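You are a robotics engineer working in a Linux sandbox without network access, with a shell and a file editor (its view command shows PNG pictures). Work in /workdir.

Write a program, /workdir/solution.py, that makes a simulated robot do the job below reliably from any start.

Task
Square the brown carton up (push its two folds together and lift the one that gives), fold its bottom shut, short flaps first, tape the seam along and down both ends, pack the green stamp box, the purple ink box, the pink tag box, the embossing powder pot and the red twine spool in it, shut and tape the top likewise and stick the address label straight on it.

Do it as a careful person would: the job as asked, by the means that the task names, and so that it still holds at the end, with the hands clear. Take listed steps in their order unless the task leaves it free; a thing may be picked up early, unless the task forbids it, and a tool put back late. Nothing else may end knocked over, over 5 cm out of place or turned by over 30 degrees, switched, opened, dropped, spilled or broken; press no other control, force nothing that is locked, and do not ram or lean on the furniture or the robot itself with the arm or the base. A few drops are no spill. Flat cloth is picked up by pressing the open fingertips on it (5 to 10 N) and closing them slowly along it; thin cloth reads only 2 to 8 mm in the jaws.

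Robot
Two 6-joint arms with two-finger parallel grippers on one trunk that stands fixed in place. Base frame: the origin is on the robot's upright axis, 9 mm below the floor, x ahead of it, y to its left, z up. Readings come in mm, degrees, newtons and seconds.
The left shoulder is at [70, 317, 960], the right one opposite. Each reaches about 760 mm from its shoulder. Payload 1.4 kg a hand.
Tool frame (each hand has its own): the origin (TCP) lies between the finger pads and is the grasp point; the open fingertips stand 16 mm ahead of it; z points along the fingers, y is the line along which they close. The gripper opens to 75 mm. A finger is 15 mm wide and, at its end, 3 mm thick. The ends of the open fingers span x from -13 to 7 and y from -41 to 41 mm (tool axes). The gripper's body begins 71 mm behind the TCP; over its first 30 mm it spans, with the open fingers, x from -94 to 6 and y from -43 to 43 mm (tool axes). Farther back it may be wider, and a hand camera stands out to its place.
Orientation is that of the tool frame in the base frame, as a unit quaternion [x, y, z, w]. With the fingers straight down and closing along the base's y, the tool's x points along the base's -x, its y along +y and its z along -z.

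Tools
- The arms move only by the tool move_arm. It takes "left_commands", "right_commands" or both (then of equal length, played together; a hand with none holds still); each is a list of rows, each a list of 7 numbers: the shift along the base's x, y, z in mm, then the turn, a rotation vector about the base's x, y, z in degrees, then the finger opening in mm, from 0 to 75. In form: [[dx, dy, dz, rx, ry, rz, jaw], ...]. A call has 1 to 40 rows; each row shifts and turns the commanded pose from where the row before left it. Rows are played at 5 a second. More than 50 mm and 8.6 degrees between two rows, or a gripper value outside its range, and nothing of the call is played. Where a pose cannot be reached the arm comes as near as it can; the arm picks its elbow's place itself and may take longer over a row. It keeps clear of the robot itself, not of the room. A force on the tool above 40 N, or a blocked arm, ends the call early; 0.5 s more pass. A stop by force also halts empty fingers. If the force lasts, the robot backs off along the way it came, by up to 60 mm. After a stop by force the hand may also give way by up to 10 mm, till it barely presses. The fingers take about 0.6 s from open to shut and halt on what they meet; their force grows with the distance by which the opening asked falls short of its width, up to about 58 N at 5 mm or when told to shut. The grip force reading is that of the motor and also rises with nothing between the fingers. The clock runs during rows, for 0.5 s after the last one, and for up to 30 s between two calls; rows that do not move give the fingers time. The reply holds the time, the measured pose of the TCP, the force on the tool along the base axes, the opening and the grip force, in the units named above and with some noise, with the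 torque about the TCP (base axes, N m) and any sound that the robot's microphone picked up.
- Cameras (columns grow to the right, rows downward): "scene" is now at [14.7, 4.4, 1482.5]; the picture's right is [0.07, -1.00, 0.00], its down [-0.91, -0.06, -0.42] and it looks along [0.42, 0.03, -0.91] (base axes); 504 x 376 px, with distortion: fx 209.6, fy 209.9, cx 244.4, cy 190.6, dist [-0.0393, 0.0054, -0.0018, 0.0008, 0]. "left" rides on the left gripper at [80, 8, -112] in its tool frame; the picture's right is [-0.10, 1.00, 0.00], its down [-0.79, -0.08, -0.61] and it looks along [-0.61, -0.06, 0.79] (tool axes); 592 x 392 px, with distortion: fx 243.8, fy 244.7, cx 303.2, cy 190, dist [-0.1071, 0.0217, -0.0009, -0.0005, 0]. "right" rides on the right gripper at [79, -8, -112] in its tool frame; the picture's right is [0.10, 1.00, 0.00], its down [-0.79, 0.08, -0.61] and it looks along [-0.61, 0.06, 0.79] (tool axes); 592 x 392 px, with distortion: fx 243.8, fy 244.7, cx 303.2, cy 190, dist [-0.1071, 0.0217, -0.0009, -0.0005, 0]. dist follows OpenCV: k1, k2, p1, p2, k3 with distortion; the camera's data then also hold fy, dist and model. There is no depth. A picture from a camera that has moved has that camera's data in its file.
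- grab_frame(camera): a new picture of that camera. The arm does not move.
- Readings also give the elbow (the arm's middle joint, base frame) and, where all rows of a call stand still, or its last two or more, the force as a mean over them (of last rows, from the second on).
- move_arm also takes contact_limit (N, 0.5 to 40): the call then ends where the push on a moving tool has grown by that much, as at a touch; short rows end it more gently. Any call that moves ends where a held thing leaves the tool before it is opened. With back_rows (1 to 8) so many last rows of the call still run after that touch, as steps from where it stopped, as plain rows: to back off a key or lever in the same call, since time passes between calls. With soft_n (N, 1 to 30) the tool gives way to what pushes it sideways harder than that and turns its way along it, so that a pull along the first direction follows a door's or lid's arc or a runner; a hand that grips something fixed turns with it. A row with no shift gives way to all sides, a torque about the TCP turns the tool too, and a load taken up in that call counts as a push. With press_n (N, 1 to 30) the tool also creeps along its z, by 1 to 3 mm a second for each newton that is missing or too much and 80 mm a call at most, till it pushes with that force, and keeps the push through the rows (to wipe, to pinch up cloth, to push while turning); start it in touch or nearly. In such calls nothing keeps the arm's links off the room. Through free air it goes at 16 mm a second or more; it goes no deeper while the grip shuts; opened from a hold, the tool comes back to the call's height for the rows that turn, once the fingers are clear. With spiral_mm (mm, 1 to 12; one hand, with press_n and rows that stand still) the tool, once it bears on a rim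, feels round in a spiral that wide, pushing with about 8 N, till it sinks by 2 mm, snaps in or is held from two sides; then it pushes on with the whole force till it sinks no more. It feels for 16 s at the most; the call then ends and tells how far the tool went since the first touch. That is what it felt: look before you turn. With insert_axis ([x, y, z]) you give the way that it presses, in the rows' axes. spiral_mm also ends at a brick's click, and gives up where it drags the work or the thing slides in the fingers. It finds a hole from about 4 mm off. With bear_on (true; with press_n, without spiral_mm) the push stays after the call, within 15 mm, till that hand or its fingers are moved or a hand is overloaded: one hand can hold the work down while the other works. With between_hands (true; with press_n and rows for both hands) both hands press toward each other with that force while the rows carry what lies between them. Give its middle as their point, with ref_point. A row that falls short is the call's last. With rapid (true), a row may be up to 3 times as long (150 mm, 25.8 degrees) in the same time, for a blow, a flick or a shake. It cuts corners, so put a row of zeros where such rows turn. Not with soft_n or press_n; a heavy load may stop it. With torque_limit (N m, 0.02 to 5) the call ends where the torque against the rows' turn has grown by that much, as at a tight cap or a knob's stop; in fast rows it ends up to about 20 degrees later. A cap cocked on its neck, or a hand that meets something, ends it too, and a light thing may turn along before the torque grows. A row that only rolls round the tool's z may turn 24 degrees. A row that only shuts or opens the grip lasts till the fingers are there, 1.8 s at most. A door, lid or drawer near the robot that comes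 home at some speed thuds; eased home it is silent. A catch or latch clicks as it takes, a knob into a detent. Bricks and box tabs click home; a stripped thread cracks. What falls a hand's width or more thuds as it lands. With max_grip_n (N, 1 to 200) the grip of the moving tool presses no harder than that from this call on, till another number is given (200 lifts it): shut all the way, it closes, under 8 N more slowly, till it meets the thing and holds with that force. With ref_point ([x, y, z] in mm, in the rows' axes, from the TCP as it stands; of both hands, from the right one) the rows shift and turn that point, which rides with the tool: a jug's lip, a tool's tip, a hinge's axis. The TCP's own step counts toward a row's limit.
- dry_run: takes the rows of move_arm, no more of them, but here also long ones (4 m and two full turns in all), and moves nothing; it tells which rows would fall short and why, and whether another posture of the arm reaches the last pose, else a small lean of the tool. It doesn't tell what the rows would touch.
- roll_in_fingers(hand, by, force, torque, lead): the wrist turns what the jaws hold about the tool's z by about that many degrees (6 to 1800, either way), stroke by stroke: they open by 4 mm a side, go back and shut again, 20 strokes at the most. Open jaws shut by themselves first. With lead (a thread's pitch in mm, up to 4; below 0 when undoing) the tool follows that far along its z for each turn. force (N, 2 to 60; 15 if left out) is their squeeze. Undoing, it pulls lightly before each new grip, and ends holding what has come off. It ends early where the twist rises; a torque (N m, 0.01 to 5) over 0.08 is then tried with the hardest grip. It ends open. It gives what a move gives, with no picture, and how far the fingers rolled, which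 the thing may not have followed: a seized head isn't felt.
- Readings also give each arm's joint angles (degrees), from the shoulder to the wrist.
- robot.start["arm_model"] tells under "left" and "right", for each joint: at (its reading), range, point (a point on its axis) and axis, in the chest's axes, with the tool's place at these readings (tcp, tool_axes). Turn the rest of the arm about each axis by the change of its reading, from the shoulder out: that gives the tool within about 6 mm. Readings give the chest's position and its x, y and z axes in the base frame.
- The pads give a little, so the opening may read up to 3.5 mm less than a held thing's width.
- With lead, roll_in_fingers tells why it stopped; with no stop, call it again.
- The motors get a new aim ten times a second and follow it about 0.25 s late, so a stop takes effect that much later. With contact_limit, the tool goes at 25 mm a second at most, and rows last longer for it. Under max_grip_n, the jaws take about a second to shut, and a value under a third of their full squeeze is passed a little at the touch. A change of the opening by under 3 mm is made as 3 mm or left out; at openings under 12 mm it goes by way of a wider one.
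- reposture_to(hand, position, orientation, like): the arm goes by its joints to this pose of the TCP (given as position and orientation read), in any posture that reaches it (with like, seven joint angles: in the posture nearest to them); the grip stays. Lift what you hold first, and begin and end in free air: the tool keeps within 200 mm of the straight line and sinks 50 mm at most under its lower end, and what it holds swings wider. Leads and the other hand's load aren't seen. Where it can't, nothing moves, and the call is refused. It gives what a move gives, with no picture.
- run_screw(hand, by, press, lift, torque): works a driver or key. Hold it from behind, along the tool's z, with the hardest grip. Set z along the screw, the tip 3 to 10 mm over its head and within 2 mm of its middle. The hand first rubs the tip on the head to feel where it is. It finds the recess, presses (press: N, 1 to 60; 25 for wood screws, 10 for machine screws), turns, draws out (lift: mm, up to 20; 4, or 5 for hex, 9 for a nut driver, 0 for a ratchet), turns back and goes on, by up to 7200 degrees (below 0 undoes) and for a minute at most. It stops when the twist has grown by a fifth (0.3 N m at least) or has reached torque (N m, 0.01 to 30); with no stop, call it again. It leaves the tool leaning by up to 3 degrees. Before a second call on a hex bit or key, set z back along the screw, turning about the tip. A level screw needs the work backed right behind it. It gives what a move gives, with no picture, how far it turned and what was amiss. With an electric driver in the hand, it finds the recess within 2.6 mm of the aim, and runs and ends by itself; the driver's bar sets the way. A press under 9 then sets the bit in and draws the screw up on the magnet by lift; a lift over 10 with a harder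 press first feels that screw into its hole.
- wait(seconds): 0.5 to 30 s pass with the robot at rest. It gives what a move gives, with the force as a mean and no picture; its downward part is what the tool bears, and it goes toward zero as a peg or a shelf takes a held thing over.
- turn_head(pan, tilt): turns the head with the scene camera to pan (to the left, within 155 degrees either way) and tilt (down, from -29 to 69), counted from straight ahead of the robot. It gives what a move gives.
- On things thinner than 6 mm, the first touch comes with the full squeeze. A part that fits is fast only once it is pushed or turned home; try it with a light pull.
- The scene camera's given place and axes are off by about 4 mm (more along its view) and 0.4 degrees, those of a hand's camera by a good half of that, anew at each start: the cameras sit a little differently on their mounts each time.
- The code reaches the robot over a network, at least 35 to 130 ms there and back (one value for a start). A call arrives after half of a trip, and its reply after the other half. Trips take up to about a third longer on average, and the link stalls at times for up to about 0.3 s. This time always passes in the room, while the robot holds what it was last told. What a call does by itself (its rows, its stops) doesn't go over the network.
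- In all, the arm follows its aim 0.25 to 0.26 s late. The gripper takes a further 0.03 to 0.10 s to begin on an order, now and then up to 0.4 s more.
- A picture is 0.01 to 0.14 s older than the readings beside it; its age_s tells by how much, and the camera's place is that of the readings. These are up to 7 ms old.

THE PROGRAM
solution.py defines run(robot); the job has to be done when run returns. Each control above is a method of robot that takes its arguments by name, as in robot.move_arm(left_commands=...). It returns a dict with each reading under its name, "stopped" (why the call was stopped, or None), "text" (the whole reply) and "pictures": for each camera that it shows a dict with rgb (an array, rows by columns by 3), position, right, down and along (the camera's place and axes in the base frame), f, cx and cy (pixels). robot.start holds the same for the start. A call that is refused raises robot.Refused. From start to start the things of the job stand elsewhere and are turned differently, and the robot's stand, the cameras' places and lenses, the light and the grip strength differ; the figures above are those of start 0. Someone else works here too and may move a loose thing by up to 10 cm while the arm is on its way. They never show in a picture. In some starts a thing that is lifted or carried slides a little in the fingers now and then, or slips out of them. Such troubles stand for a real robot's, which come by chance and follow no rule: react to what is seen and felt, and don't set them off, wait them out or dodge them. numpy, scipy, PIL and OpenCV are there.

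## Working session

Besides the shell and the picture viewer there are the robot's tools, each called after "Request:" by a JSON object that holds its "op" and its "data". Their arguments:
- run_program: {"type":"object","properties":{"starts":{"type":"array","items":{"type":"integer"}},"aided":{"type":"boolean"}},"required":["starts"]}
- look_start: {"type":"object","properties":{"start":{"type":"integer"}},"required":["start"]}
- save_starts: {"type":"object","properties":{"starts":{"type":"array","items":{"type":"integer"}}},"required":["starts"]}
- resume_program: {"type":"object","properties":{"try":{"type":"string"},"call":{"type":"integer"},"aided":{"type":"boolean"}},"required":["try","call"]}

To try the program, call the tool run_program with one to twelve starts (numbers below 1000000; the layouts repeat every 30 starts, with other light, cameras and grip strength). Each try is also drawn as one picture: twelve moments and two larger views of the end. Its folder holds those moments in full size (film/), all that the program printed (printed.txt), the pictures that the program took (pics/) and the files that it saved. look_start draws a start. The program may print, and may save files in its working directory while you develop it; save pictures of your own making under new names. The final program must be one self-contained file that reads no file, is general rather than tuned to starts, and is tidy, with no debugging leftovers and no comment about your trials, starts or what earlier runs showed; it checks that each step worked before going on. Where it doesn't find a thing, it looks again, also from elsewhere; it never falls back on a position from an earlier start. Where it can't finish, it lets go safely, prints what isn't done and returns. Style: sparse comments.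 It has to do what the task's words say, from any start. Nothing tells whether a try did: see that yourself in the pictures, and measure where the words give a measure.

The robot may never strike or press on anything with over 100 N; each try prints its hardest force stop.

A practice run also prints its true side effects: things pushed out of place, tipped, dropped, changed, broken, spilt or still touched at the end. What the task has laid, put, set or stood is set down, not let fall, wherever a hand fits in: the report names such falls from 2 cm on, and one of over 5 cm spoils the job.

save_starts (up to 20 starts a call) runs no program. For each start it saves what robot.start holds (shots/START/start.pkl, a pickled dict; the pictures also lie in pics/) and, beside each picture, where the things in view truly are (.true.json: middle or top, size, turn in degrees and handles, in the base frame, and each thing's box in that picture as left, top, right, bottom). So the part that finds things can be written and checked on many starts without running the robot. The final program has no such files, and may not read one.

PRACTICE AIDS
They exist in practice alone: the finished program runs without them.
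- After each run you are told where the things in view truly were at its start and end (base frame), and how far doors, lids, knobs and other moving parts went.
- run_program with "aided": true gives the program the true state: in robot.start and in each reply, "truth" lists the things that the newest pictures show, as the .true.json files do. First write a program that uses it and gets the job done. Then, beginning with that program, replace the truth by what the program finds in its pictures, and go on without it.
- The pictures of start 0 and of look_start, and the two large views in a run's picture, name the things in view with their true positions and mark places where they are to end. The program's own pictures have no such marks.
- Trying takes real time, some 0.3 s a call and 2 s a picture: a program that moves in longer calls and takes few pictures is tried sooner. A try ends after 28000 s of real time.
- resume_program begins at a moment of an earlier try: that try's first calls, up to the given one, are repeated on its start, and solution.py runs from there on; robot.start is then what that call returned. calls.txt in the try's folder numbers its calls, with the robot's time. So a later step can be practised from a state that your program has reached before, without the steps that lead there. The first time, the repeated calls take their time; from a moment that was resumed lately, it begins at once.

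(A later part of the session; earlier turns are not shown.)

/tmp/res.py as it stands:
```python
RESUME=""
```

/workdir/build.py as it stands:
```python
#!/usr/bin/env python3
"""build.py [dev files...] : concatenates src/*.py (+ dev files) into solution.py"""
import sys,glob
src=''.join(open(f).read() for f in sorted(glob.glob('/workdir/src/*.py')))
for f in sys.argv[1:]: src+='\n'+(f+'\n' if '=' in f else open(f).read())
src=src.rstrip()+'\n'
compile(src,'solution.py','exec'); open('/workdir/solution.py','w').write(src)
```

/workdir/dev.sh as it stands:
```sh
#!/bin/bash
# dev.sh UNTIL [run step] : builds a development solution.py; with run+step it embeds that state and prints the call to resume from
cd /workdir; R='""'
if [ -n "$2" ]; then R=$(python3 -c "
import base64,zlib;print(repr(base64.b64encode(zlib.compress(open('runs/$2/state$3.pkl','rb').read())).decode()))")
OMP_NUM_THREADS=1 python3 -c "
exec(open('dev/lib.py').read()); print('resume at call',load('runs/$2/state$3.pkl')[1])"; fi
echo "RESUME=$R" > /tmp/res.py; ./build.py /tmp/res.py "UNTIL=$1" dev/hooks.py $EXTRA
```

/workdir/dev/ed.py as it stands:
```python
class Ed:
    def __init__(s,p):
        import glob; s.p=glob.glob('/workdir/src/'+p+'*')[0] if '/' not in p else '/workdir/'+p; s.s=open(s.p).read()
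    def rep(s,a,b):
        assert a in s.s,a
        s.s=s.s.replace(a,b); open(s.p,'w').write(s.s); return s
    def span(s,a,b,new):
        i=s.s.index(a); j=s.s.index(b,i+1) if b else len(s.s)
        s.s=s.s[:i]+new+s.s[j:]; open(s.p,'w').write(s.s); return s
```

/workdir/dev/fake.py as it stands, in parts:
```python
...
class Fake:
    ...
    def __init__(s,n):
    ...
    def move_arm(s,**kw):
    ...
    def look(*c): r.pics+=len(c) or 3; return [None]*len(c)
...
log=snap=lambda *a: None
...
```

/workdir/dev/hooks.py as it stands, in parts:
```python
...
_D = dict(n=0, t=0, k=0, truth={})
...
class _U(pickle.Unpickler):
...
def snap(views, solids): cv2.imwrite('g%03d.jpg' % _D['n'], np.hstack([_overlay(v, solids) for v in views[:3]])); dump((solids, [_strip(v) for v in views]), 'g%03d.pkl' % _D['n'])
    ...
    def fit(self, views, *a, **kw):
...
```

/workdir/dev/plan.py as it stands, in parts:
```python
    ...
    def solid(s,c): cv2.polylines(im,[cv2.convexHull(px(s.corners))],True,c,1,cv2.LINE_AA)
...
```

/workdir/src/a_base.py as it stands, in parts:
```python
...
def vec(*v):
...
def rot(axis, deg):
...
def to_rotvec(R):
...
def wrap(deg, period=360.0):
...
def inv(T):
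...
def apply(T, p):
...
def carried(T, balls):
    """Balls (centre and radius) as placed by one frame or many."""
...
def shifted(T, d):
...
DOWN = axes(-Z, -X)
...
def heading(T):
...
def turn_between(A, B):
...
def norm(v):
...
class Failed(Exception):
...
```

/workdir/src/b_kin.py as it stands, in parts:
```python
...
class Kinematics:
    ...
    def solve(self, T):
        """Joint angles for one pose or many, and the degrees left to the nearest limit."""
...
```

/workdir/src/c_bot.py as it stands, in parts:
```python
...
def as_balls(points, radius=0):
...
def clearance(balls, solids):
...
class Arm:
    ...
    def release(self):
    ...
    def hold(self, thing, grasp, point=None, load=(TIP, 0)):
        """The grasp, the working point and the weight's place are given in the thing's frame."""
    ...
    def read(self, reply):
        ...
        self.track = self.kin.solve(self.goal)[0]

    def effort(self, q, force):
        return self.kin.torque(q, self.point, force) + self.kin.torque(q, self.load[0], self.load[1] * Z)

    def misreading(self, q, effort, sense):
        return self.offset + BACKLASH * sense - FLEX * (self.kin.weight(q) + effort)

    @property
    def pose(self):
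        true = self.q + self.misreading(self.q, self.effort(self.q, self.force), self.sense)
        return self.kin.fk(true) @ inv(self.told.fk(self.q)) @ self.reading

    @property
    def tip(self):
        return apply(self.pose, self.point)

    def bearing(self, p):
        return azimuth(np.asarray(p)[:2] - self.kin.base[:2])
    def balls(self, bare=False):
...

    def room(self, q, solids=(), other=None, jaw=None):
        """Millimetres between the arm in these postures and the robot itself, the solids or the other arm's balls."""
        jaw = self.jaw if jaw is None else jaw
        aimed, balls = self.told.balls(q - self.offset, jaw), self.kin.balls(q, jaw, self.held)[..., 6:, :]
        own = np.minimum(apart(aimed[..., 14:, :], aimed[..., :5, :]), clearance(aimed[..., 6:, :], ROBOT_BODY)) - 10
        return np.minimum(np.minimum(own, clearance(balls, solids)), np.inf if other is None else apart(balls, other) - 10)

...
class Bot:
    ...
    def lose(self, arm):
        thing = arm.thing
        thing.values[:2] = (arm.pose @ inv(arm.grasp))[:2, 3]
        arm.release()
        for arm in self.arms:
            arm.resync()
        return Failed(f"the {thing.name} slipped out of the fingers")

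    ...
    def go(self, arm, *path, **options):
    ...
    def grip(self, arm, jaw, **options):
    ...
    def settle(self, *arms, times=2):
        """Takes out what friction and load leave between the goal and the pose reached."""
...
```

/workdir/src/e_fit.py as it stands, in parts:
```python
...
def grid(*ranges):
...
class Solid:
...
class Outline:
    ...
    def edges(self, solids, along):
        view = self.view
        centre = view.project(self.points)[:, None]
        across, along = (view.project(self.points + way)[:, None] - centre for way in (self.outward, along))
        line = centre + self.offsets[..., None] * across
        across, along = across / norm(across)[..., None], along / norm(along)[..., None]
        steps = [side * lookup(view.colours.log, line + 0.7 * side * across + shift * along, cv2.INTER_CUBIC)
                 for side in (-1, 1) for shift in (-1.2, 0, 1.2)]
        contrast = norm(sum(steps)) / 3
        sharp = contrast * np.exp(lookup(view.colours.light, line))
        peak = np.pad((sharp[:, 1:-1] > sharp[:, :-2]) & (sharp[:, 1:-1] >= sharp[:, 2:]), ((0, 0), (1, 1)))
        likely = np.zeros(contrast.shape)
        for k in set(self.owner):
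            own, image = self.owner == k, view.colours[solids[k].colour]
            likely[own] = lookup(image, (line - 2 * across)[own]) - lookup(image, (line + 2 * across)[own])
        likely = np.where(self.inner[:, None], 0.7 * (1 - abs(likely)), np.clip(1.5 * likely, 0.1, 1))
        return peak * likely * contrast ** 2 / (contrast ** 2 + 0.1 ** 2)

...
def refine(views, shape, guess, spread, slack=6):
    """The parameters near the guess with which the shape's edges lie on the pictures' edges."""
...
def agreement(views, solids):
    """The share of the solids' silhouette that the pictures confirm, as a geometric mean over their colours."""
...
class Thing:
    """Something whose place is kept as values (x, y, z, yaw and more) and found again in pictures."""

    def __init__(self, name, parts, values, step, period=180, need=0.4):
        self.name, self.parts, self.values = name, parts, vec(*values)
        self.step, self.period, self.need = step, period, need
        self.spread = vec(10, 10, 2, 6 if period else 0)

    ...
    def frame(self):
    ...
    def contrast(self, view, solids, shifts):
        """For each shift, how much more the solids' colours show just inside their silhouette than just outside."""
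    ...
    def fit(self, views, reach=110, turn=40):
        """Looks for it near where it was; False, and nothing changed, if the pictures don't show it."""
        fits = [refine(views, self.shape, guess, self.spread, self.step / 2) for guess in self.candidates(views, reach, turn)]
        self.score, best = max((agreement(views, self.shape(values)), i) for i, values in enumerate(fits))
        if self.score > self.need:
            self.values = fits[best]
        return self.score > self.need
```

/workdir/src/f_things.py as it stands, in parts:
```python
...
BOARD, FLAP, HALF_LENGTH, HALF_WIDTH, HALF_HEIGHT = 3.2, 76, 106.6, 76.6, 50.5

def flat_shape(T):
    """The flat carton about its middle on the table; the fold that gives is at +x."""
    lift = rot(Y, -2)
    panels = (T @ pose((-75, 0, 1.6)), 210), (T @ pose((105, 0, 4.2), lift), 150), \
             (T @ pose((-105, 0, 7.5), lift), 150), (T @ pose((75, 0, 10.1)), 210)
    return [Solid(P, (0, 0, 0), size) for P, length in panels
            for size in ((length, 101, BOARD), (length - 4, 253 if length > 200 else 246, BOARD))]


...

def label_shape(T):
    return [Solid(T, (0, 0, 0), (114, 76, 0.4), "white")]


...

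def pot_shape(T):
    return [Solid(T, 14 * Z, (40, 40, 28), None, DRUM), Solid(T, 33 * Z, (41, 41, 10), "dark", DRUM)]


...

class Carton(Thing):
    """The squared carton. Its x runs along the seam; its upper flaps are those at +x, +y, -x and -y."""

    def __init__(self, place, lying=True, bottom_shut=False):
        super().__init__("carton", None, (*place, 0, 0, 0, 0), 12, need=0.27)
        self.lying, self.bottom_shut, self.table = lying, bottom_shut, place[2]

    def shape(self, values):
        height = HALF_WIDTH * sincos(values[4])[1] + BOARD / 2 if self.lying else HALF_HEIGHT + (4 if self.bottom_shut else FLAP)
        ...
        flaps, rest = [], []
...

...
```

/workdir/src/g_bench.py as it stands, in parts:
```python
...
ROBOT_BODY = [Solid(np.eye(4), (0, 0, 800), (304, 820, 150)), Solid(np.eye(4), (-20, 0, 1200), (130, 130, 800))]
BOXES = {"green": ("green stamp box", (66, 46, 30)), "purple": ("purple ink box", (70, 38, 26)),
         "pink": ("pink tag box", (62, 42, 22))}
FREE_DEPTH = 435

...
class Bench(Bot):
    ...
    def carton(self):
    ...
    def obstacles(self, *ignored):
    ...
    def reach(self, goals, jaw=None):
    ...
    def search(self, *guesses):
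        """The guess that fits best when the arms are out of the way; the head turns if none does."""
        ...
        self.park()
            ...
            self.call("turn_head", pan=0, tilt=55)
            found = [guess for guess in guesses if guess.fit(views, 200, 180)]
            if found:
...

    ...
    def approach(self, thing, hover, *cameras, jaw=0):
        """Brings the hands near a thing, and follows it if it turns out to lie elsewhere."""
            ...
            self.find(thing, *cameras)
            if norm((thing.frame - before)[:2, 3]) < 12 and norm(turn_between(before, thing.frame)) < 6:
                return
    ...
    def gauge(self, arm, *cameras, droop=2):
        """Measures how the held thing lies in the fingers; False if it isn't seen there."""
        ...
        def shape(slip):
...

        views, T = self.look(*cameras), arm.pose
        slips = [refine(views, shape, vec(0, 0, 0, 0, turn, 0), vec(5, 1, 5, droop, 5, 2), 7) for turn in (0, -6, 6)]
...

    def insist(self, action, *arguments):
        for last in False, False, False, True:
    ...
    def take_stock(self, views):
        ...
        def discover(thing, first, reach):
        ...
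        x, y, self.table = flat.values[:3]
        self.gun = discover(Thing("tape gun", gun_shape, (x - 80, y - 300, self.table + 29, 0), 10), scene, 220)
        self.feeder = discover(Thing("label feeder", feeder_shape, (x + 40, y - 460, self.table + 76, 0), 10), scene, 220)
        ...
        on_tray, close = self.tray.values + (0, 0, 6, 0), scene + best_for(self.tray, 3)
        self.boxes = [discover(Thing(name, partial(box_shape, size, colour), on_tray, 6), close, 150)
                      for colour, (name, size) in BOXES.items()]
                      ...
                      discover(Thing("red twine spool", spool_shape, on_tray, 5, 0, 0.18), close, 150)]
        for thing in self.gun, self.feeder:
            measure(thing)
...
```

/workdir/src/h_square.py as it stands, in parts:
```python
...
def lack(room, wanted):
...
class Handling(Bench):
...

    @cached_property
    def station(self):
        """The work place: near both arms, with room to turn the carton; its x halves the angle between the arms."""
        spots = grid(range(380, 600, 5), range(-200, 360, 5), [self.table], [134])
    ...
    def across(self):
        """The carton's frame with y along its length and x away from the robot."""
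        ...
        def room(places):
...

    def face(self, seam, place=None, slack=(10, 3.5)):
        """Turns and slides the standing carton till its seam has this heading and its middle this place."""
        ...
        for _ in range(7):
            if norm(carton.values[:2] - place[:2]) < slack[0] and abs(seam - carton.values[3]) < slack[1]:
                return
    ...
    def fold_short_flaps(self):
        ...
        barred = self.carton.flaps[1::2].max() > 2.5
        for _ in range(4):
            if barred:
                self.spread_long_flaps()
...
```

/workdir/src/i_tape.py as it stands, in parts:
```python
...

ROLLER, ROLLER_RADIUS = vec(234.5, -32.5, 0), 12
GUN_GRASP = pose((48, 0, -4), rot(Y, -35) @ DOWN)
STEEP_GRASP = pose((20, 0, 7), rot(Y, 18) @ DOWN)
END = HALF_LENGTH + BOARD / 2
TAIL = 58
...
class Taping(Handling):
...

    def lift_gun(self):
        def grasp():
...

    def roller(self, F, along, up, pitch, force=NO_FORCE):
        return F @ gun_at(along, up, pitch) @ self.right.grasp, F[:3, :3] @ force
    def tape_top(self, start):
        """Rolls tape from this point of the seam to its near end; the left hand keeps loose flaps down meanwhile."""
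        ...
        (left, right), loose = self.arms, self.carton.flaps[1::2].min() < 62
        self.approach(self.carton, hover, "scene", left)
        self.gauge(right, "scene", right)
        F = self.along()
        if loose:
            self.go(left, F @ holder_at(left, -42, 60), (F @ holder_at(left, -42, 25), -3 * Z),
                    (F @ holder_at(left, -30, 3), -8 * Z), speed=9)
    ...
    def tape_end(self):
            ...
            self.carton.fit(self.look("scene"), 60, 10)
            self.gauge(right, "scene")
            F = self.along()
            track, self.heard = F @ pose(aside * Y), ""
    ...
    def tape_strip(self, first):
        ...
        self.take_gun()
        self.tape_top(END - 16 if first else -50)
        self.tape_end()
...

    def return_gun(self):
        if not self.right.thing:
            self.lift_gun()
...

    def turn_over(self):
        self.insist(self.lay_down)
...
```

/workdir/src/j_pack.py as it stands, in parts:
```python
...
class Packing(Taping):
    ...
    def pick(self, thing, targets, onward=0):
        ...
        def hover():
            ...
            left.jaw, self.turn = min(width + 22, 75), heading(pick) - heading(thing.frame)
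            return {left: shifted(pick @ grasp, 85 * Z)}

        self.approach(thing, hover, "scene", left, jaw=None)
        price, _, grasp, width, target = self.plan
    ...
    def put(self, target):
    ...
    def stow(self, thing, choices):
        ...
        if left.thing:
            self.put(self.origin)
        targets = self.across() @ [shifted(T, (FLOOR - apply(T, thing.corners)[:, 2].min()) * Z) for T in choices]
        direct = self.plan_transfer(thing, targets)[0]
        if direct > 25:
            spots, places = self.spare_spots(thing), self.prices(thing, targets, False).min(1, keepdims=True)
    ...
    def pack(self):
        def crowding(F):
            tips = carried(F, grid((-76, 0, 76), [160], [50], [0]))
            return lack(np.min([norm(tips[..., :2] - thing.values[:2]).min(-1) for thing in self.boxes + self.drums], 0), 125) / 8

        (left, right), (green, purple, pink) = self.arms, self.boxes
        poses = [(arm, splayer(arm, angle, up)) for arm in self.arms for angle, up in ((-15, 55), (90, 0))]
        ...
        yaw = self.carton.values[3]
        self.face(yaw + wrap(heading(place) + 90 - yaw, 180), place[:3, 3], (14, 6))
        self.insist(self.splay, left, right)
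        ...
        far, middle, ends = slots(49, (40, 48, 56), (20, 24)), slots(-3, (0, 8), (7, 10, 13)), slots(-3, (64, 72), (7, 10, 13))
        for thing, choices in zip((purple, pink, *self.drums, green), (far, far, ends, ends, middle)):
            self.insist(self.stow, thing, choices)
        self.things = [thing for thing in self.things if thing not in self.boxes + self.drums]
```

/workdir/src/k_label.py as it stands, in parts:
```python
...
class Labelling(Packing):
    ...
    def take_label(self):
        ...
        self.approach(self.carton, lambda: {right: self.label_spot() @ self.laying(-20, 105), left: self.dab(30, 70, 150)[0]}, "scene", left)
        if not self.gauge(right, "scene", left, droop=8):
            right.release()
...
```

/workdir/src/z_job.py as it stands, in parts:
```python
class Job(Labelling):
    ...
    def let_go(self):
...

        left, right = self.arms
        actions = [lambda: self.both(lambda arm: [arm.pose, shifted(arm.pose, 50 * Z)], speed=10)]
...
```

```bash
cd /workdir && cp -r src old/src066
cat > /tmp/e.py <<'E'
exec(open('/workdir/dev/ed.py').read())
Ed('e_').span("    def __init__(self, name, parts, values, step","    def shape(self, values)",'''    def __init__(self, name, parts, values, step, period=180, need=0.4, toppled=()):
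        self.name, self.values, self.step, self.need = name, vec(*values), step, need
        self.lies, self.lost = [(parts, period)] + [(shape, period or 360) for shape in toppled], False
        self.lay(0)

    def lay(self, lie):
        self.lie, (self.parts, self.period) = lie, self.lies[lie]
        self.spread = vec(10, 10, 3, 6 if self.period else 0)

''').rep('''    @cached_property
    def corners(self):
        return np.vstack([solid.corners for solid in self.parts''','''    @property
    def corners(self):
        return np.vstack([solid.corners for solid in self.parts''').rep('''            self.values = fits[best]
        return self.score > self.need
''','''            self.values = fits[best]
        return self.score > self.need

    def fit_anyhow(self, views):
        """Looks for it far and wide, on any of its sides."""
        before, found = (self.lie, self.values), {}
        for lie in range(len(self.lies)):
            self.lay(lie)
            self.values = before[1]
            if self.fit(views, 200, 180):
                found[self.score - 0.08 * bool(lie)] = lie, self.values
        self.score = max(found, default=0)
        lie, self.values = found.get(self.score, before)
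        self.lay(lie)
        self.lost &= not found
        return bool(found)
''').rep('''        likely = np.zeros(contrast.shape)
        for k in set(self.owner):''','''        likely = np.zeros(contrast.shape)
        least = vec(*[0.5 if solid.colour == "wood" else 0.1 for solid in solids])[self.owner, None]
        for k in set(self.owner):''').rep("np.clip(1.5 * likely, 0.1, 1)","np.clip(1.5 * likely, least, 1)")
Ed('f_').rep("0.45","0.39").rep('''def label_shape(T):''','''def toppled(shape, rest, T):
    return shape(T @ rest)


def label_shape(T):''').rep('''def pot_shape(T):''','''def plain_box_shape(size, colour, T):
    return [Solid(T, size[2] / 2 * Z, size, colour)]


def pot_shape(T):''').rep('''

def flat_shape''','''
GUN_RESTS = [pose(up * Z, rot(Y, pitch) @ rot(X, roll)) for up, pitch, roll in ((0, 0, 0), (3, -21, -90), (-12, -7, 90), (-3, 0, 180))]
DRUM_RESTS = [pose((-20, 0, 20), rot(Y, 90)), pose(39 * Z, rot(Y, 180))]


def flat_shape''').rep("50.5\n\nGUN","50.5\nGUN")
Ed('c_').rep("        thing.values[:2] = (arm.pose @ inv(arm.grasp))[:2, 3]\n","        thing.values[:2], thing.lost = (arm.pose @ inv(arm.grasp))[:2, 3], True\n")
g=Ed('g_').rep("if guess.fit(views, 200, 180)]","if guess.fit_anyhow(views)]").span("        for _ in range(4):\n            before = thing.frame","            if norm((thing.frame",'''        if thing.lost:
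            self.search(thing)
        for _ in range(4):
            before = thing.frame
            self.reach(hover(), jaw)
            if not thing.fit(self.look(*cameras)):
                self.search(thing)
                self.reach(hover(), jaw)
''').span("        views, T = self.look(*cameras), arm.pose","    def insist",'''        views, T, fits = self.look(*cameras), arm.pose, {}
        for turn in sorted(range(-49, 50, 7), key=abs):
            slip = refine(views, shape, vec(0, 0, 0, 0, turn, 0), vec(5, 1, 5, droop, 5, 2), 7)
            fits[agreement(views, shape(slip))] = slip
            if len(fits) > 2 and max(fits) > 0.44:
                break
        log("  gauge", max(fits), fits[max(fits)]); snap(views, shape(fits[max(fits)]))
        if max(fits) > 0.33:
            arm.hold_as(inv(lie(fits[max(fits)])) @ T)
        return max(fits)

''').rep('''discover(Thing("tape gun", gun_shape, (x - 80, y - 300, self.table + 29, 0), 10), scene, 220)''','''discover(tape_gun((x - 80, y - 300, self.table + 29, 0)), scene, 220)''').span("        self.boxes = [discover(","        for thing in self.gun, self.feeder",'''        self.goods = [discover(thing, close, 150) for thing in goods(on_tray)]
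''').span('BOXES = {','FREE_DEPTH','')
Ed('f_').rep('''class Carton(Thing):''','''def tape_gun(place):
    return Thing("tape gun", gun_shape, place, 10, 360, toppled=[partial(toppled, gun_shape, rest) for rest in GUN_RESTS[1:]])


def goods(place):
    """In the order of packing."""
    def box(name, *size):
        sides = [partial(plain_box_shape, vec(*size)[order], name.split()[0]) for order in ([0, 2, 1], [1, 2, 0], [0, 1, 2])]
        return Thing(name, partial(box_shape, size, name.split()[0]), place, 6, toppled=sides)

    def drum(name, shape, need):
        return Thing(name, shape, place, 5, 0, need, [partial(toppled, shape, rest) for rest in DRUM_RESTS])

    return [box("purple ink box", 70, 38, 26), box("pink tag box", 62, 42, 22), drum("embossing powder pot", pot_shape, 0.4),
            drum("red twine spool", spool_shape, 0.25), box("green stamp box", 66, 46, 30)]


class Carton(Thing):''')
Ed('j_').rep("for thing in self.boxes + self.drums], 0)","for thing in self.goods], 0)").rep("(left, right), (green, purple, pink) = self.arms, self.boxes","left, right = self.arms").rep("zip((purple, pink, *self.drums, green), ","zip(self.goods, ").rep("not in self.boxes + self.drums","not in self.goods")
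Ed('j_').rep('''            return {left: shifted(pick @ grasp, 85 * Z)}

        self.approach(thing, hover, "scene", left, jaw=None)''','''            return {left: shifted(pick @ grasp, 75 * Z + 25 * (pick @ grasp)[:3, 0])}

        self.approach(thing, hover, left, jaw=None)''').rep('''            self.put(self.origin)
        targets =''','''            self.put(self.origin)
        if thing.lost:
            self.search(thing)
        targets =''').rep('''        if direct > 25:''','''        if direct > 80 and (abs(apply(inv(self.across()), thing.values[:3])) < (HALF_WIDTH, HALF_LENGTH, 40)).all():
            return
        if direct > 25:''')
Ed('k_').rep('if not self.gauge(right, "scene", left, droop=8):','if self.gauge(right, "scene", left, droop=8) < 0.2:')
t=Ed('i_').span("STEEP_GRASP =","END =",'''GUN_GRIPS = [(GUN_GRASP, 21)]
GUN_GRIPS += [(pose(R=rot(X, roll)) @ pose((x, 0, 6), rot(Y, tilt) @ rot(Z, turn) @ DOWN), 35 if roll % 180 else 21)
              for roll, x, tilt, turn in grid((0, 90, 180, 270), (20, 42), (-35, -18, 0, 18, 35), (0, 180))]
GUN_GRIPS += [(pose(ROLL, rot(X, 90) @ rot(Y, tilt) @ rot(Z, turn) @ DOWN) @ pose(-30 * Z), 53)
              for tilt, turn in grid(range(0, 360, 20), (0, 180))]
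''').rep("ROLLER, ROLLER_RADIUS = vec(234.5, -32.5, 0), 12","ROLL, ROLLER, ROLLER_RADIUS = vec(129, 26, 0), vec(234.5, -32.5, 0), 12")
t.span("    def lift_gun(self):","    def roller(self",'''    def awkwardness(self, poses, jaw, wanted=6):
        q, margin = self.right.kin.solve(poses)
        return lack(self.right.room(q, self.obstacles(self.gun) + [self.top], jaw=jaw, bare=True), wanted) + 3 * lack(margin, 5)

    def choose_home(self):
        """Where the gun lies, or a little farther off if the handle is too near the robot for the working grasp."""
        self.gun_home = self.gun.frame
        if self.awkwardness(self.gun_home @ GUN_GRASP, 56, 2):
            steps = grid(range(0, 100, 4), range(-20, 21, 10), [0], range(-22, 23, 2))
            places = self.gun_home @ frame(*(steps + (95, 0, 0, 0)).T) @ pose(-95 * X)
            cost = 4 * self.awkwardness(places @ GUN_GRASP, 56, 12) + norm(steps / (20, 20, 1, 14)) ** 2
            cost += lack(clearance(carried(places, as_balls(self.gun.corners[::3], 4)), self.obstacles(self.gun)), 5)
            self.gun_home = places[cost.argmin()]
            log("  shift gun", steps[cost.argmin()], cost.min())

    def plan_laying(self, grasp, width):
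        """The price, the gun's pose and how it then lies: flat, tilted so that it settles, or else on its roll for a new grip."""
        rolls = 0, 15, -15, 25, -25, 35, -35, 45, -45
        ways = [((roll / 7) ** 2, pose(R=rot(X, roll)), 0) for roll in rolls] + [(90, GUN_RESTS[1] @ pose(R=rot(X, -7)), 1)]
        steps = grid((0, 40, 80), (0, -40, 40), [0], range(-90, 91, 15)) if grasp[2, 2] > -0.3 else np.zeros((1, 4))
        plans = []
        for price, tilt, lie in ways:
            tilt = shifted(tilt, -(29 + apply(tilt, GUN_CORNERS)[:, 2].min()) * Z)
            poses = self.gun_home @ frame(*(steps + (95, 0, 0, 0)).T) @ pose(-95 * X) @ tilt
            cost = price + self.awkwardness(poses @ grasp, min(width + 20, 75), 2) + norm(steps / (20, 20, 1, 15)) ** 2
            cost += steps.any() * lack(clearance(carried(poses, as_balls(GUN_CORNERS)), self.obstacles(self.gun)), 12)
            plans.append((cost.min(), poses[cost.argmin()], lie))
        return min(plans, key=lambda plan: plan[0])

    def choose_grip(self):
        if self.gun_home is None or self.gun_rests and norm((self.gun.frame - self.gun_home)[:2, 3]) > 20:
            self.choose_home()
        body, costs = self.gun.frame @ GUN_RESTS[self.gun.lie], []
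        for grasp, width in GUN_GRIPS:
            jaw = min(width + 35, 75)
            cost = self.awkwardness(body @ grasp, jaw, 6 if costs else 2)
            if not costs and not cost:
                return grasp, width
            if cost < 300:
                hand = self.right.kin.balls(self.right.kin.solve(body @ grasp)[0], jaw)
                cost += lack(clearance(hand, self.gun.solids), -5) + self.plan_laying(grasp, width)[0] + (grasp[0, 3] < 30) * 5
            costs.append(cost if cost < 300 else cost + 1000)
        log("  grip", np.argmin(costs), min(costs))
        if min(costs) > 300:
            raise Failed("the tape gun lies out of reach")
        return GUN_GRIPS[np.argmin(costs)]

    def lift_gun(self):
        def hover():
            self.gun_grip = grasp, width = self.choose_grip()
            right.jaw = min(width + 35, 75)
            return {right: shifted(gun.frame @ GUN_RESTS[gun.lie] @ grasp, 95 * Z)}

        right, gun = self.right, self.gun
        self.approach(gun, hover, "scene", right, jaw=None)
        (grasp, width), jaw = self.gun_grip, right.jaw
        T, self.gun_rests = gun.frame @ GUN_RESTS[gun.lie] @ grasp, False
        self.go(right, shifted(T, 50 * Z), speed=20)
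        self.settle(right, times=1)
        if not (self.go(right, T, speed=10) and -6 < self.grip(right, 0, max_grip_n=200) - width < 4):
            self.grip(right, jaw)
            self.go(right, shifted(T, 95 * Z), speed=16)
            gun.lost = True
            raise Failed("the tape gun cannot be gripped")
        gun.lay(0)
        right.hold(gun, grasp, ROLLER, (vec(105, 10, 0), 4))
        self.go(right, T, shifted(T, 110 * Z), speed=16)
        self.gauge(right, "scene", right)

    def put_gun(self):
        """If it has swung down in the fingers, its nose lands first and the table turns it back."""
        def plan():
            swung = norm(turn_between(right.grasp, grasp)) > 12
            held = pose(right.grasp[:3, 3], grasp[:3, :3]) if swung else right.grasp
            return place @ held, swung * place[:3, :3] @ (8, 0, 40)

        right, gun, (grasp, width) = self.right, self.gun, self.gun_grip
        price, place, lie = self.plan_laying(grasp, width)
        log("  laying", price, place[:3, 3], to_rotvec(place[:3, :3]), lie)
        T, extra = plan()
        self.reach({right: shifted(T, 90 * Z + extra * (4, 4, 1.2))})
        self.gauge(right, "scene", right)
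        T, extra = plan()
        self.go(right, shifted(T, 18 * Z + extra), speed=7 if extra.any() else 18)
        self.go(right, shifted(T, -3 * Z), speed=5)
        gun.values = vec(*place[:2, 3], self.gun_home[2, 3], heading(place))
        right.release()
        gun.lay(lie)
        gun.lost = extra.any() or norm(turn_between(place, self.gun_home)) + norm((place - self.gun_home)[:2, 3]) > 1
        self.gun_rests = not gun.lost
        self.go(right, T)
        self.grip(right, min(width + 30, 75))
        self.go(right, shifted(T, -70 * T[:3, 2] * (abs(T[2, 1]) > 0.3)), speed=12)
        self.go(right, shifted(right.goal, 110 * Z), speed=22)

    def take_gun(self):
        """A gun that has fallen, swung in the fingers or lies too near the robot is first laid right."""
        for _ in range(5):
            if not self.right.thing:
                self.lift_gun()
            if self.gun_sits():
                return
            self.put_gun()
        raise Failed("the tape gun cannot be held for taping")

    def gun_sits(self):
        grasp = self.right.grasp
        return norm(turn_between(grasp, GUN_GRASP)) < 12 and norm((grasp - GUN_GRASP)[:3, 3]) < 18

    def check_gun(self, *cameras):
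        if self.gauge(self.right, *cameras) < 0.25 or not self.gun_sits():
            self.put_gun()
            raise Failed("the tape gun has moved in the fingers")

    def return_gun(self):
        for _ in range(5):
            if self.gun_rests:
                return
            if not self.right.thing:
                self.lift_gun()
            self.put_gun()
        raise Failed("the tape gun cannot be put back")

''').span("    def return_gun(self):\n        if not self.right.thing","    def turn_over","")
t.rep('''        self.approach(self.carton, hover, "scene", left)
        self.gauge(right, "scene", right)
''','''        self.approach(self.carton, hover, "scene", left)
        self.check_gun("scene", right)
        if not self.faces(*self.stance, (28, 11)):
            raise Failed("the carton has moved")
''').rep('''            self.gauge(right, "scene")
''','''            self.check_gun("scene")
''').span("            self.face(yaw + wrap(heading(place)","        self.tape_top(END",'''            self.stance = yaw + wrap(heading(place) - yaw, 180) - 180 * (not first), place[:3, 3]
            self.face(*self.stance, (14, 5))
            self.insist(self.tape_strip, first)
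            self.insist(self.return_gun)

    def tape_strip(self, first):
        right = self.right
        if not self.faces(*self.stance, (28, 11)):
            self.return_gun()
            self.face(*self.stance, (14, 5))
        self.take_gun()
''').rep("END = HALF","GUN_CORNERS = tape_gun((0, 0, 0, 0)).corners\nEND = HALF")
Ed('h_').rep("            if norm(carton.values[:2] - place[:2]) < slack[0] and abs(seam - carton.values[3]) < slack[1]:","            if self.faces(seam, place, slack):").rep("    def face(self, seam,",'''    def faces(self, seam, place, slack):
        return norm(self.carton.values[:2] - place[:2]) < slack[0] and abs(seam - self.carton.values[3]) < slack[1]

    def face(self, seam,''')
Ed('c_').rep("def room(self, q, solids=(), other=None, jaw=None):","def room(self, q, solids=(), other=None, jaw=None, bare=False):").rep("self.kin.balls(q, jaw, self.held)[..., 6:, :]\n        own","self.kin.balls(q, jaw, None if bare else self.held)[..., 6:, :]\n        own")
E
python3 /tmp/e.py && ./dev.sh 9 && cat dev/fake.py | head -70
```

```text
"""kinematic dry run: fake.py UNTIL [layouts...]"""
exec(open('/workdir/dev/lib.py').read())
import traceback
class Fake:
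    class Refused(Exception): pass
    def __init__(s,n):
        s.start=start_of(n); s.t=0; s.calls=0; s.pics=0; s.notes={}; s.hw={}
        s.kin={h:Kinematics(s.start,h) for h in ('left','right')}
        s.T={h:pose(s.start[h+'_position'],Rotation.from_quat(s.start[h+'_orientation']).as_matrix()) for h in s.kin}; s.w={h:75 for h in s.kin}
    def reply(s):
        r=dict(stopped=None,text='',time_s=s.t)
        for h,K in s.kin.items():
            a=s.job.__dict__[h]; T=a.kin.fk(a.track-a.misreading(a.track,a.effort(a.track,a.force),a.sense)); q=K.solve(T)[0]*K.signs+(0,0,0,0,90,0)
            r.update({h+'_position':T[:3,3],h+'_orientation':Rotation.from_matrix(T[:3,:3]).as_quat(),h+'_width':max(s.w[h],s.hw.get(h,0)),h+'_joint angles':np.insert(q,2,0)})
        return r
    def note(s,k,v):
        k=(s.step,k)
        if v<s.notes.get(k,(1e9,))[0]: s.notes[k]=(v,[f.name+str(f.lineno) for f in traceback.extract_stack() if '/src/' in f.filename and 'c_bot' not in f.filename and not f.name.startswith(('reach','<','approach'))][-1])
    def move_arm(s,**kw):
        for h in s.kin:
            for row in kw.get(h+'_commands',[]):
                assert norm(row[:3])<=50 and norm(row[3:6])<=8.6 and 0<=row[6]<=75
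                s.w[h]=row[6]; n=len(kw[h+'_commands'])
        s.t+=.2*n+.6; s.calls+=1
        return s.reply()
    def turn_head(s,**kw): return s.reply()
    def wait(s,**kw): return s.reply()
def full_layout(n):
    L=layout(n); f=f'/workdir/dev/cache/L{n}.pkl'
    if os.path.exists(f): L.update(pickle.load(open(f,'rb')))
    if 'label feeder' in L: L['label']=L['label feeder']
    if 'tray' not in L: v=L['purple ink box']; L['tray']=vec(*apply(frame(*v),(36,0,-6)),v[3])
    if 'gun' not in L:
        d=L['label']-L['flat']; a=azimuth(d)+83; L['gun']=vec(*apply(frame(*L['label'][:3],a),(-100,170,-47)),a)
    if 'edge' not in L:
        a=np.clip(azimuth(L['label']-L['tray'])+87,-16,16); F=frame(0,0,L['table'],a)
        d=min(apply(inv(F),np.vstack([s.corners for s in f(frame(*L[k]))]))[:,0].min() for k,f in (('flat',flat_shape),('gun',gun_shape),('tray',tray_shape)))
        L['edge']=F@pose((d-35,0,0))
    for k,p in (('green stamp box',(-36,88)),('purple ink box',(-36,0)),('pink tag box',(-36,-90)),('embossing powder pot',(45,50)),('red twine spool',(45,-45))):
        if k not in L: L[k]=vec(*apply(frame(*L['tray']),(*p,6)),L['tray'][3])
    return L
def fake_run(n,until,verbose=False):
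    r=Fake(n); job=r.job=Job(r); L=full_layout(n); r.step=0; INFO.clear()
    def stock(views):
        job.table=L['table']; job.flat=Thing('carton',flat_shape,L['flat'],14,180); job.flat.skew=88; job.gun=Thing('tape gun',gun_shape,L['gun'],10); job.feeder=Thing('label feeder',feeder_shape,L['label'],10); job.tray=Thing('tray',tray_shape,L['tray'],12)
        job.boxes=[Thing(name,partial(box_shape,size,c),L[name],6,180) for c,(name,size) in BOXES.items()]
        job.drums=[Thing(name,sh,L[name],5,0) for name,sh in (("embossing powder pot", pot_shape), ("red twine spool", spool_shape))]
        job.things=[job.flat,job.gun,job.feeder,job.tray]+job.boxes+job.drums; job.fence(L['edge'])
    job.take_stock=stock
    def look(*c): r.pics+=len(c) or 3; return [None]*len(c)
    job.look=look
    def command(arm,T,force):
        out=_command(arm,T,force); A=arm.kin.fk(arm.track); other=job.arms[arm.side>0]; B=arm.kin.balls(arm.track,arm.jaw,arm.held); h=arm.name[0]
        r.note(h+' miss',-norm(apply(A,arm.point)-apply(T,arm.point))+2); r.note(h+' turn',-norm(turn_between(A,T))+8)
        r.note('arms',apart(B,other.kin.balls(other.track,other.jaw,other.held))-5)
        for nm,so in list(zip(('platform','pillar','back','wall'),[[x] for x in job.fixed]))+[(t.name.split()[-1],t.bulk) for t in job.things if t not in (job.carton,job.left.thing,job.right.thing)]:
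            if nm!='table': r.note(h+' '+nm,min(x.gap(B[6:]).min() for x in so)-3)
        return out
    Arm.command=command
    patch(job,r)
    try:
        for r.step,(w,step) in enumerate(job.steps()[:until+1]): step()
    except Failed as e: print('  FAILED',e,[f.name+str(f.lineno) for f in traceback.extract_tb(e.__traceback__)][1:-1])
    print(n,'t%d c%d p%d'%(r.t,r.calls,r.pics),vec(*job.station[:2,3],heading(job.station)).round(),*INFO,*['| %d %s %d %s'%(*k,*v) for k,v in r.notes.items() if v[0]<0 and k[0]>=int(os.environ.get('FROM',0)) and not any(a in k[1] and v[1].startswith(b) for a,b in EXPECTED)])
    return job
_command=Arm.command; INFO=[]
log=snap=lambda *a: None
calibrate=lambda *a: None
Thing.fit=Carton.fit=lambda *a,**k: True
exec(open('/workdir/dev/fake_patch.py').read())
```

```bash
cd /workdir && cat > dev/x2.py <<'E'
# practice: let the gun / goods go on purpose to exercise the recovery
_call = Bot.call
def _call2(self, name, **kw):
    k = _D.get('drop')
    if name == 'move_arm' and k:
        _D['drop'] = 0
        kw = {h: [list(r) for r in rows[:k]] for h, rows in kw.items()}
        for r in kw['right_commands'][-3:]: r[6] = 32
        _call(self, name, **kw)
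        self.robot.move_arm(right_commands=[[0] * 6 + [70]] * 5)
        _call(self, 'wait', seconds=0.5); self.right.jaw = 70
        raise self.lose(self.right)
    return _call(self, name, **kw)
Bot.call = _call2
def _drops(self):
    F = frame(*self.station[:2, 3], self.table + 140, self.right.bearing(self.station[:3, 3]) - 9)
    for k in (8, 11, 14, 17, 13, 16):
        self.insist(self.take_gun)
        _D['drop'] = k
        try: self.reach({self.right: self.roller(F, 20, 90, 42)[0]})
        except Failed as e: log('DROP', k)
        self.insist(self.return_gun)
        log('BACK')
_steps = Job.steps
Job.steps = lambda self: _steps(self)[:1] + [('drops', partial(_drops, self))]
E
EXTRA=dev/x2.py ./dev.sh 1
```

```text
(no output)
```

Request:
{"op": "run_program", "data": {"starts": [41,42,27], "aided": true}}

```text
start 41: the program ran to its end; ended at 438 s after 140 calls; force stops 0; side effects: tape gun on the floor; picture: runs/067_start41/film.png
truly, at the start (base frame, mm): brown carton middle [447.0, 50.0, 748.0], turned -77.0 degrees; green stamp box middle [427.0, 452.0, 768.0], turned -23.0 degrees; brown carton inside top [404.0, 39.0, 825.0], turned -77.0 degrees; purple ink box middle [393.0, 371.0, 766.0], turned -23.0 degrees; pink tag box middle [358.0, 288.0, 764.0], turned -23.0 degrees; embossing powder pot middle [486.0, 382.0, 772.0], turned -23.0 degrees; red twine spool middle [449.0, 294.0, 773.0], turned -23.0 degrees; address label middle [561.0, -459.0, 822.0], turned -71.0 degrees; brown carton front bottom flap middle [361.0, 29.0, 748.0], turned to 0.0 degrees (shut 90.0, open 0.0); brown carton back bottom flap middle [396.0, -117.0, 758.0], turned to 0.0 degrees (shut 90.0, open 0.0); brown carton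 left bottom flap middle [358.0, 59.0, 755.0], turned to 0.0 degrees (shut 90.0, open 0.0); brown carton left wall middle [440.0, 79.0, 755.0], turned to 2.0 degrees (shut 90.0, open 0.0); brown carton back wall middle [482.0, -96.0, 758.0], turned to 178.0 degrees (shut 90.0, open 0.0); brown carton left top flap middle [523.0, 99.0, 755.0], turned to 0.0 degrees (shut 90.0, open 0.0); brown carton front top flap middle [534.0, 71.0, 748.0], turned to 0.0 degrees (shut 90.0, open 0.0); order goods board middle [424.0, 354.0, 752.0], turned -23.0 degrees
truly, at the end (base frame, mm): brown carton middle [447.0, 50.0, 748.0], turned -77.0 degrees; green stamp box middle [427.0, 452.0, 768.0], turned -23.0 degrees; brown carton inside top [404.0, 40.0, 825.0], turned -77.0 degrees; purple ink box middle [393.0, 371.0, 766.0], turned -23.0 degrees; pink tag box middle [358.0, 288.0, 764.0], turned -23.0 degrees; embossing powder pot middle [486.0, 382.0, 772.0], turned -23.0 degrees; red twine spool middle [449.0, 294.0, 773.0], turned -23.0 degrees; address label middle [561.0, -459.0, 822.0], turned -71.0 degrees
truly, parts that move: brown carton front bottom flap turns from 90 (shut) to 0 (open) degrees: 0 at the start, 0 to 0 on the way, -0 at the end; brown carton back bottom flap turns from 90 (shut) to 0 (open) degrees: 0 at the start, 0 to 0 on the way, 0 at the end; brown carton left bottom flap turns from 90 (shut) to 0 (open) degrees: 0 at the start, 0 to 0.4 on the way, 0.4 at the end; brown carton left wall turns from 90 (shut) to 0 (open) degrees: 2 at the start, 2 to 2 on the way, 2 at the end; brown carton back wall turns from 90 (shut) to 0 (open) degrees: 178 at the start, 178 to 178 on the way, 178 at the end; brown carton left top flap turns from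 90 (shut) to 0 (open) degrees: 0 at the start, 0 to 0 on the way, -0 at the end; brown carton front top flap turns from 90 (shut) to 0 (open) degrees: 0 at the start, 0 to 0.1 on the way, 0.1 at the end; brown carton right bottom flap turns from 90 (shut) to 0 (open) degrees: -0 at the start, -0 to -0 on the way, -0 at the end
FAILED 1 140 Failed('the tape gun is not to be seen')

start 42: the program ran to its end; ended at 219 s after 126 calls; force stops 0; side effects: none; picture: runs/067_start42/film.png
truly, at the start (base frame, mm): brown carton middle [476.0, 208.0, 732.0], turned -80.0 degrees; green stamp box middle [326.0, 531.0, 751.0], turned 49.0 degrees; brown carton inside top [432.0, 201.0, 809.0], turned -80.0 degrees; purple ink box middle [393.0, 473.0, 749.0], turned 49.0 degrees; pink tag box middle [460.0, 414.0, 747.0], turned 49.0 degrees; embossing powder pot middle [412.0, 565.0, 755.0], turned 49.0 degrees; red twine spool middle [483.0, 503.0, 756.0], turned 49.0 degrees; address label middle [621.0, -284.0, 805.0], turned -74.0 degrees; brown carton back bottom flap middle [414.0, 45.0, 741.0], turned to 0.0 degrees (shut 90.0, open 0.0); brown carton front bottom flap middle [388.0, 193.0, 732.0], turned to 0.0 degrees (shut 90.0, open 0.0); brown carton back wall middle [502.0, 61.0, 741.0], turned to 178.0 degrees (shut 90.0, open 0.0); brown carton left bottom flap middle [387.0, 223.0, 738.0], turned to 0.0 degrees (shut 90.0, open 0.0); order goods board middle [419.0, 498.0, 735.0], turned 49.0 degrees; brown carton left wall middle [471.0, 238.0, 738.0], turned to 2.0 degrees (shut 90.0, open 0.0); red tape gun middle [561.0, -108.0, 759.0], turned 16.0 degrees; brown carton back top flap middle [589.0, 76.0, 741.0],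 turned to 0.0 degrees (shut 90.0, open 0.0)
truly, at the end (base frame, mm): green stamp box middle [326.0, 531.0, 751.0], turned 49.0 degrees; brown carton inside top [431.0, 201.0, 812.0], turned -77.0 degrees; purple ink box middle [393.0, 473.0, 749.0], turned 49.0 degrees; pink tag box middle [460.0, 414.0, 747.0], turned 49.0 degrees; embossing powder pot middle [412.0, 565.0, 755.0], turned 49.0 degrees; red twine spool middle [483.0, 503.0, 756.0], turned 49.0 degrees; address label middle [621.0, -284.0, 805.0], turned -74.0 degrees
truly, parts that move: brown carton back bottom flap turns from 90 (shut) to 0 (open) degrees: 0 at the start, 0 to 0.5 on the way, 0.4 at the end; brown carton front bottom flap turns from 90 (shut) to 0 (open) degrees: 0 at the start, 0 to 0.8 on the way, 0.8 at the end; brown carton back wall turns from 90 (shut) to 0 (open) degrees: 178 at the start, 178 to 178 on the way, 178 at the end; brown carton left bottom flap turns from 90 (shut) to 0 (open) degrees: 0 at the start, -0.4 to 0 on the way, -0.4 at the end; brown carton left wall turns from 90 (shut) to 0 (open) degrees: 2 at the start, 2 to 2 on the way, 2 at the end; brown carton back top flap turns from 90 (shut) to 0 (open) degrees: 0 at the start, 0 to 0.3 on the way, 0.2 at the end; brown carton left top flap turns from 90 (shut) to 0 (open) degrees: 0 at the start, 0 to 0 on the way, -0 at the end; brown carton right bottom flap turns from 90 (shut) to 0 (open) degrees: -0 at the start, -0.1 to -0 on the way, 0 at the end
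FAILED 1 126 Failed('the tape gun lies out of reach')

start 27: the program ran to its end; ended at 765 s after 262 calls; force stops 0; side effects: none; picture: runs/067_start27/film.png
truly, at the start (base frame, mm): brown carton middle [433.0, -76.0, 752.0], turned -101.0 degrees; green stamp box middle [448.0, 135.0, 771.0], turned 122.0 degrees; brown carton inside top [390.0, -68.0, 828.0], turned -101.0 degrees; purple ink box middle [522.0, 182.0, 769.0], turned 122.0 degrees; pink tag box middle [598.0, 230.0, 767.0], turned 122.0 degrees; embossing powder pot middle [439.0, 227.0, 775.0], turned 122.0 degrees; red twine spool middle [520.0, 278.0, 776.0], turned 122.0 degrees; address label middle [292.0, -565.0, 825.0], turned -82.0 degrees; label feeder middle [318.0, -562.0, 787.0], turned -82.0 degrees; red tape gun middle [384.0, -397.0, 779.0], turned -13.0 degrees; brown carton right bottom flap middle [316.0, -237.0, 754.0], turned to -0.0 degrees (shut 90.0, open 0.0); brown carton right wall middle [400.0, -253.0, 754.0], turned to 2.0 degrees (shut 90.0, open 0.0); brown carton back bottom flap middle [318.0, -207.0, 761.0], turned to 0.0 degrees (shut 90.0, open 0.0); brown carton back wall middle [405.0, -223.0, 761.0], turned to 178.0 degrees (shut 90.0, open 0.0); brown carton back top flap middle [493.0, -240.0, 761.0], turned to 0.0 degrees (shut 90.0, open 0.0); order goods board middle [506.0, 215.0, 755.0], turned 122.0 degrees
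truly, at the end (base frame, mm): green stamp box middle [440.0, 149.0, 771.0], turned 109.0 degrees; brown carton inside top [388.0, -66.0, 828.0], turned -101.0 degrees; purple ink box middle [522.0, 182.0, 769.0], turned 122.0 degrees; pink tag box middle [598.0, 230.0, 767.0], turned 122.0 degrees; embossing powder pot middle [439.0, 227.0, 775.0], turned 122.0 degrees; red twine spool middle [520.0, 278.0, 776.0], turned 122.0 degrees; address label middle [292.0, -565.0, 825.0], turned -82.0 degrees
truly, parts that move: brown carton right bottom flap turns from 90 (shut) to 0 (open) degrees: -0 at the start, -0 to 0.1 on the way, 0.1 at the end; brown carton right wall turns from 90 (shut) to 0 (open) degrees: 2 at the start, 2 to 2 on the way, 2 at the end; brown carton back bottom flap turns from 90 (shut) to 0 (open) degrees: 0 at the start, 0 to 0.5 on the way, 0.3 at the end; brown carton back wall turns from 90 (shut) to 0 (open) degrees: 178 at the start, 178 to 178 on the way, 178 at the end; brown carton back top flap turns from 90 (shut) to 0 (open) degrees: 0 at the start, 0 to 0.5 on the way, 0.5 at the end; brown carton front bottom flap turns from 90 (shut) to 0 (open) degrees: 0 at the start, 0 to 0.3 on the way, 0.3 at the end; brown carton left bottom flap turns from 90 (shut) to 0 (open) degrees: 0 at the start, 0 to 0.4 on the way, -0 at the end; brown carton left wall turns from 90 (shut) to 0 (open) degrees: 2 at the start, 2 to 2 on the way, 2 at the end
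FAILED 1 262 Failed('the tape gun is not to be seen')
```

```bash
cd /workdir && V="tape gun NO|STEP|heard" W=120 dev/lg.sh 067 1 | sed 's/fit tape gun//' | awk '{printf "%s | ", $0} /BACK|==|TROUBLE/{print ""}'; for n in 41 42 27; do ls runs/067_start$n/f*tape.jpg | tail -12 | xargs -n1 basename | tr '\n' ' '; echo; done
```

```text
== 27 | 
62  ok 0.65 [290 -394 776 -13] [([289,-393,779],-13)] | 69 gauge 0.69 [-4 -1 -1 1 -1 0] | 72 DROP 8 | 79  ok 0.53 [306 -92 784 43] | 79 grip 47 275 | 89  ok 0.54 [305 -92 786 44] | 89 grip 47 275 | 95 !! {'stopped': 'stopped in row 8 (right hand): the held thing left the tool; the commanded pose is now the measured o | 95 TROUBLE the tape gun slipped out of the fingers | 
102  ok 0.52 [311 -106 788 49] | 102 grip 47 275 | 112  ok 0.52 [310 -107 788 49] | 112 grip 47 275 | 120 gauge 0.34 [-11 0 14 -1 3 0] | 120 laying 257 [402 -296 783] [-94 49 -71] 1 | 123 gauge 0.55 [0 0 4 0 9 0] | 136  ok 0.58 [396 -294 776 -64] | 136 grip 23 14 | 139  ok 0.44 [394 -295 777 -64] [([393,-289,791],-63)] | 146 gauge 0.51 [-6 1 -2 0 4 0] | 146 laying 8.59 [312 -352 792] [-14 6 -43] 0 | 149 gauge 0.61 [0 1 -6 0 1 0] | 151 !! {'right hand out of reach,approached as far as the arm can': "row 1 (row 1: the arm would meet the robot's body;  | 152 !! {'right hand out of reach,approached as far as the arm can': "row 1 (row 1: the arm would meet the robot's body;  | 154 !! {'right hand out of reach,approached as far as the arm can': "row 2 (row 2: the arm would meet the robot's body;  | 155 !! {'right hand out of reach,approached as far as the arm can': "row 1 (row 1: the arm would meet the robot's body;  | 156 !! {'right hand out of reach,approached as far as the arm can': "row 1 (row 1: the arm would meet the robot's body;  | 162  ok 0.64 [431 -294 776 -84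] | 162  ok 0.42 [412 -541 777 75] | 162 grip 11 0.00 | 165  ok 0.52 [434 -297 775 -85] [([433,-290,779],-85)] | 172 gauge 0.53 [-1 2 0 -1 -1 1] | 172 laying 0.00 [289 -395 777] [0 0 -13] 0 | 175 gauge 0.60 [2 -1 -4 2 -1 0] | 181 BACK | 
184  ok 0.66 [284 -397 777 -11] [([282,-395,779],-11)] | 191 gauge 0.66 [-3 -1 0 1 0 0] | 194 DROP 11 | 211 TROUBLE the tape gun is not to be seen | 
228 TROUBLE the tape gun is not to be seen | 
245 TROUBLE the tape gun is not to be seen | 
262 TROUBLE the tape gun is not to be seen | 
<run_path>.Failed: the tape gun is not to be seen | == 41 | 
62  ok 0.61 [399 -264 772 -7] [([398,-266,776],-8)] | 69 gauge 0.65 [1 -1 -2 1 -2 0] | 72 DROP 8 | 89 TROUBLE the tape gun is not to be seen | 
106 TROUBLE the tape gun is not to be seen | 
123 TROUBLE the tape gun is not to be seen | 
140 TROUBLE the tape gun is not to be seen | 
<run_path>.Failed: the tape gun is not to be seen | == 42 | 
62  ok 0.59 [472 -153 753 16] [([476,-151,759],16)] | 69 gauge 0.65 [-3 0 1 0 0 0] | 72 DROP 8 | 79  ok 0.69 [325 52 763 7] | 79  ok 0.43 [323 64 763 24] | 89  ok 0.70 [325 52 765 6] | 89  ok 0.46 [322 63 766 24] | 97 gauge 0.34 [-2 1 0 0 -2 0] | 97 laying 0.00 [472 -153 752] [0 0 16] 0 | 100 gauge 0.66 [0 -1 -2 1 1 0] | 106 BACK | 
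109  ok 0.60 [471 -154 752 18] [([475,-152,759],17)] | 116 gauge 0.65 [-4 -1 -2 1 0 0] | 119 DROP 11 | 126  ok 0.67 [498 195 761 -118] | 126  ok 0.42 [514 192 757 -101] | 126 grip 39 2191 | 126 TROUBLE the tape gun lies out of reach | 
126 grip 39 2191 | 126 TROUBLE the tape gun lies out of reach | 
126 grip 39 2191 | 126 TROUBLE the tape gun lies out of reach | 
126 grip 39 2191 | 126 TROUBLE the tape gun lies out of reach | 
<run_path>.Failed: the tape gun lies out of reach | f079_tape.jpg f084_tape.jpg f089_tape.jpg f096_tape.jpg f101_tape.jpg f106_tape.jpg f113_tape.jpg f118_tape.jpg f123_tape.jpg f130_tape.jpg f135_tape.jpg f140_tape.jpg 
f059_tape.jpg f062_tape.jpg f079_tape.jpg f082_tape.jpg f089_tape.jpg f109_tape.jpg f126_tape.jpg 
f201_tape.jpg f206_tape.jpg f211_tape.jpg f218_tape.jpg f223_tape.jpg f228_tape.jpg f235_tape.jpg f240_tape.jpg f245_tape.jpg f252_tape.jpg f257_tape.jpg f262_tape.jpg 
```

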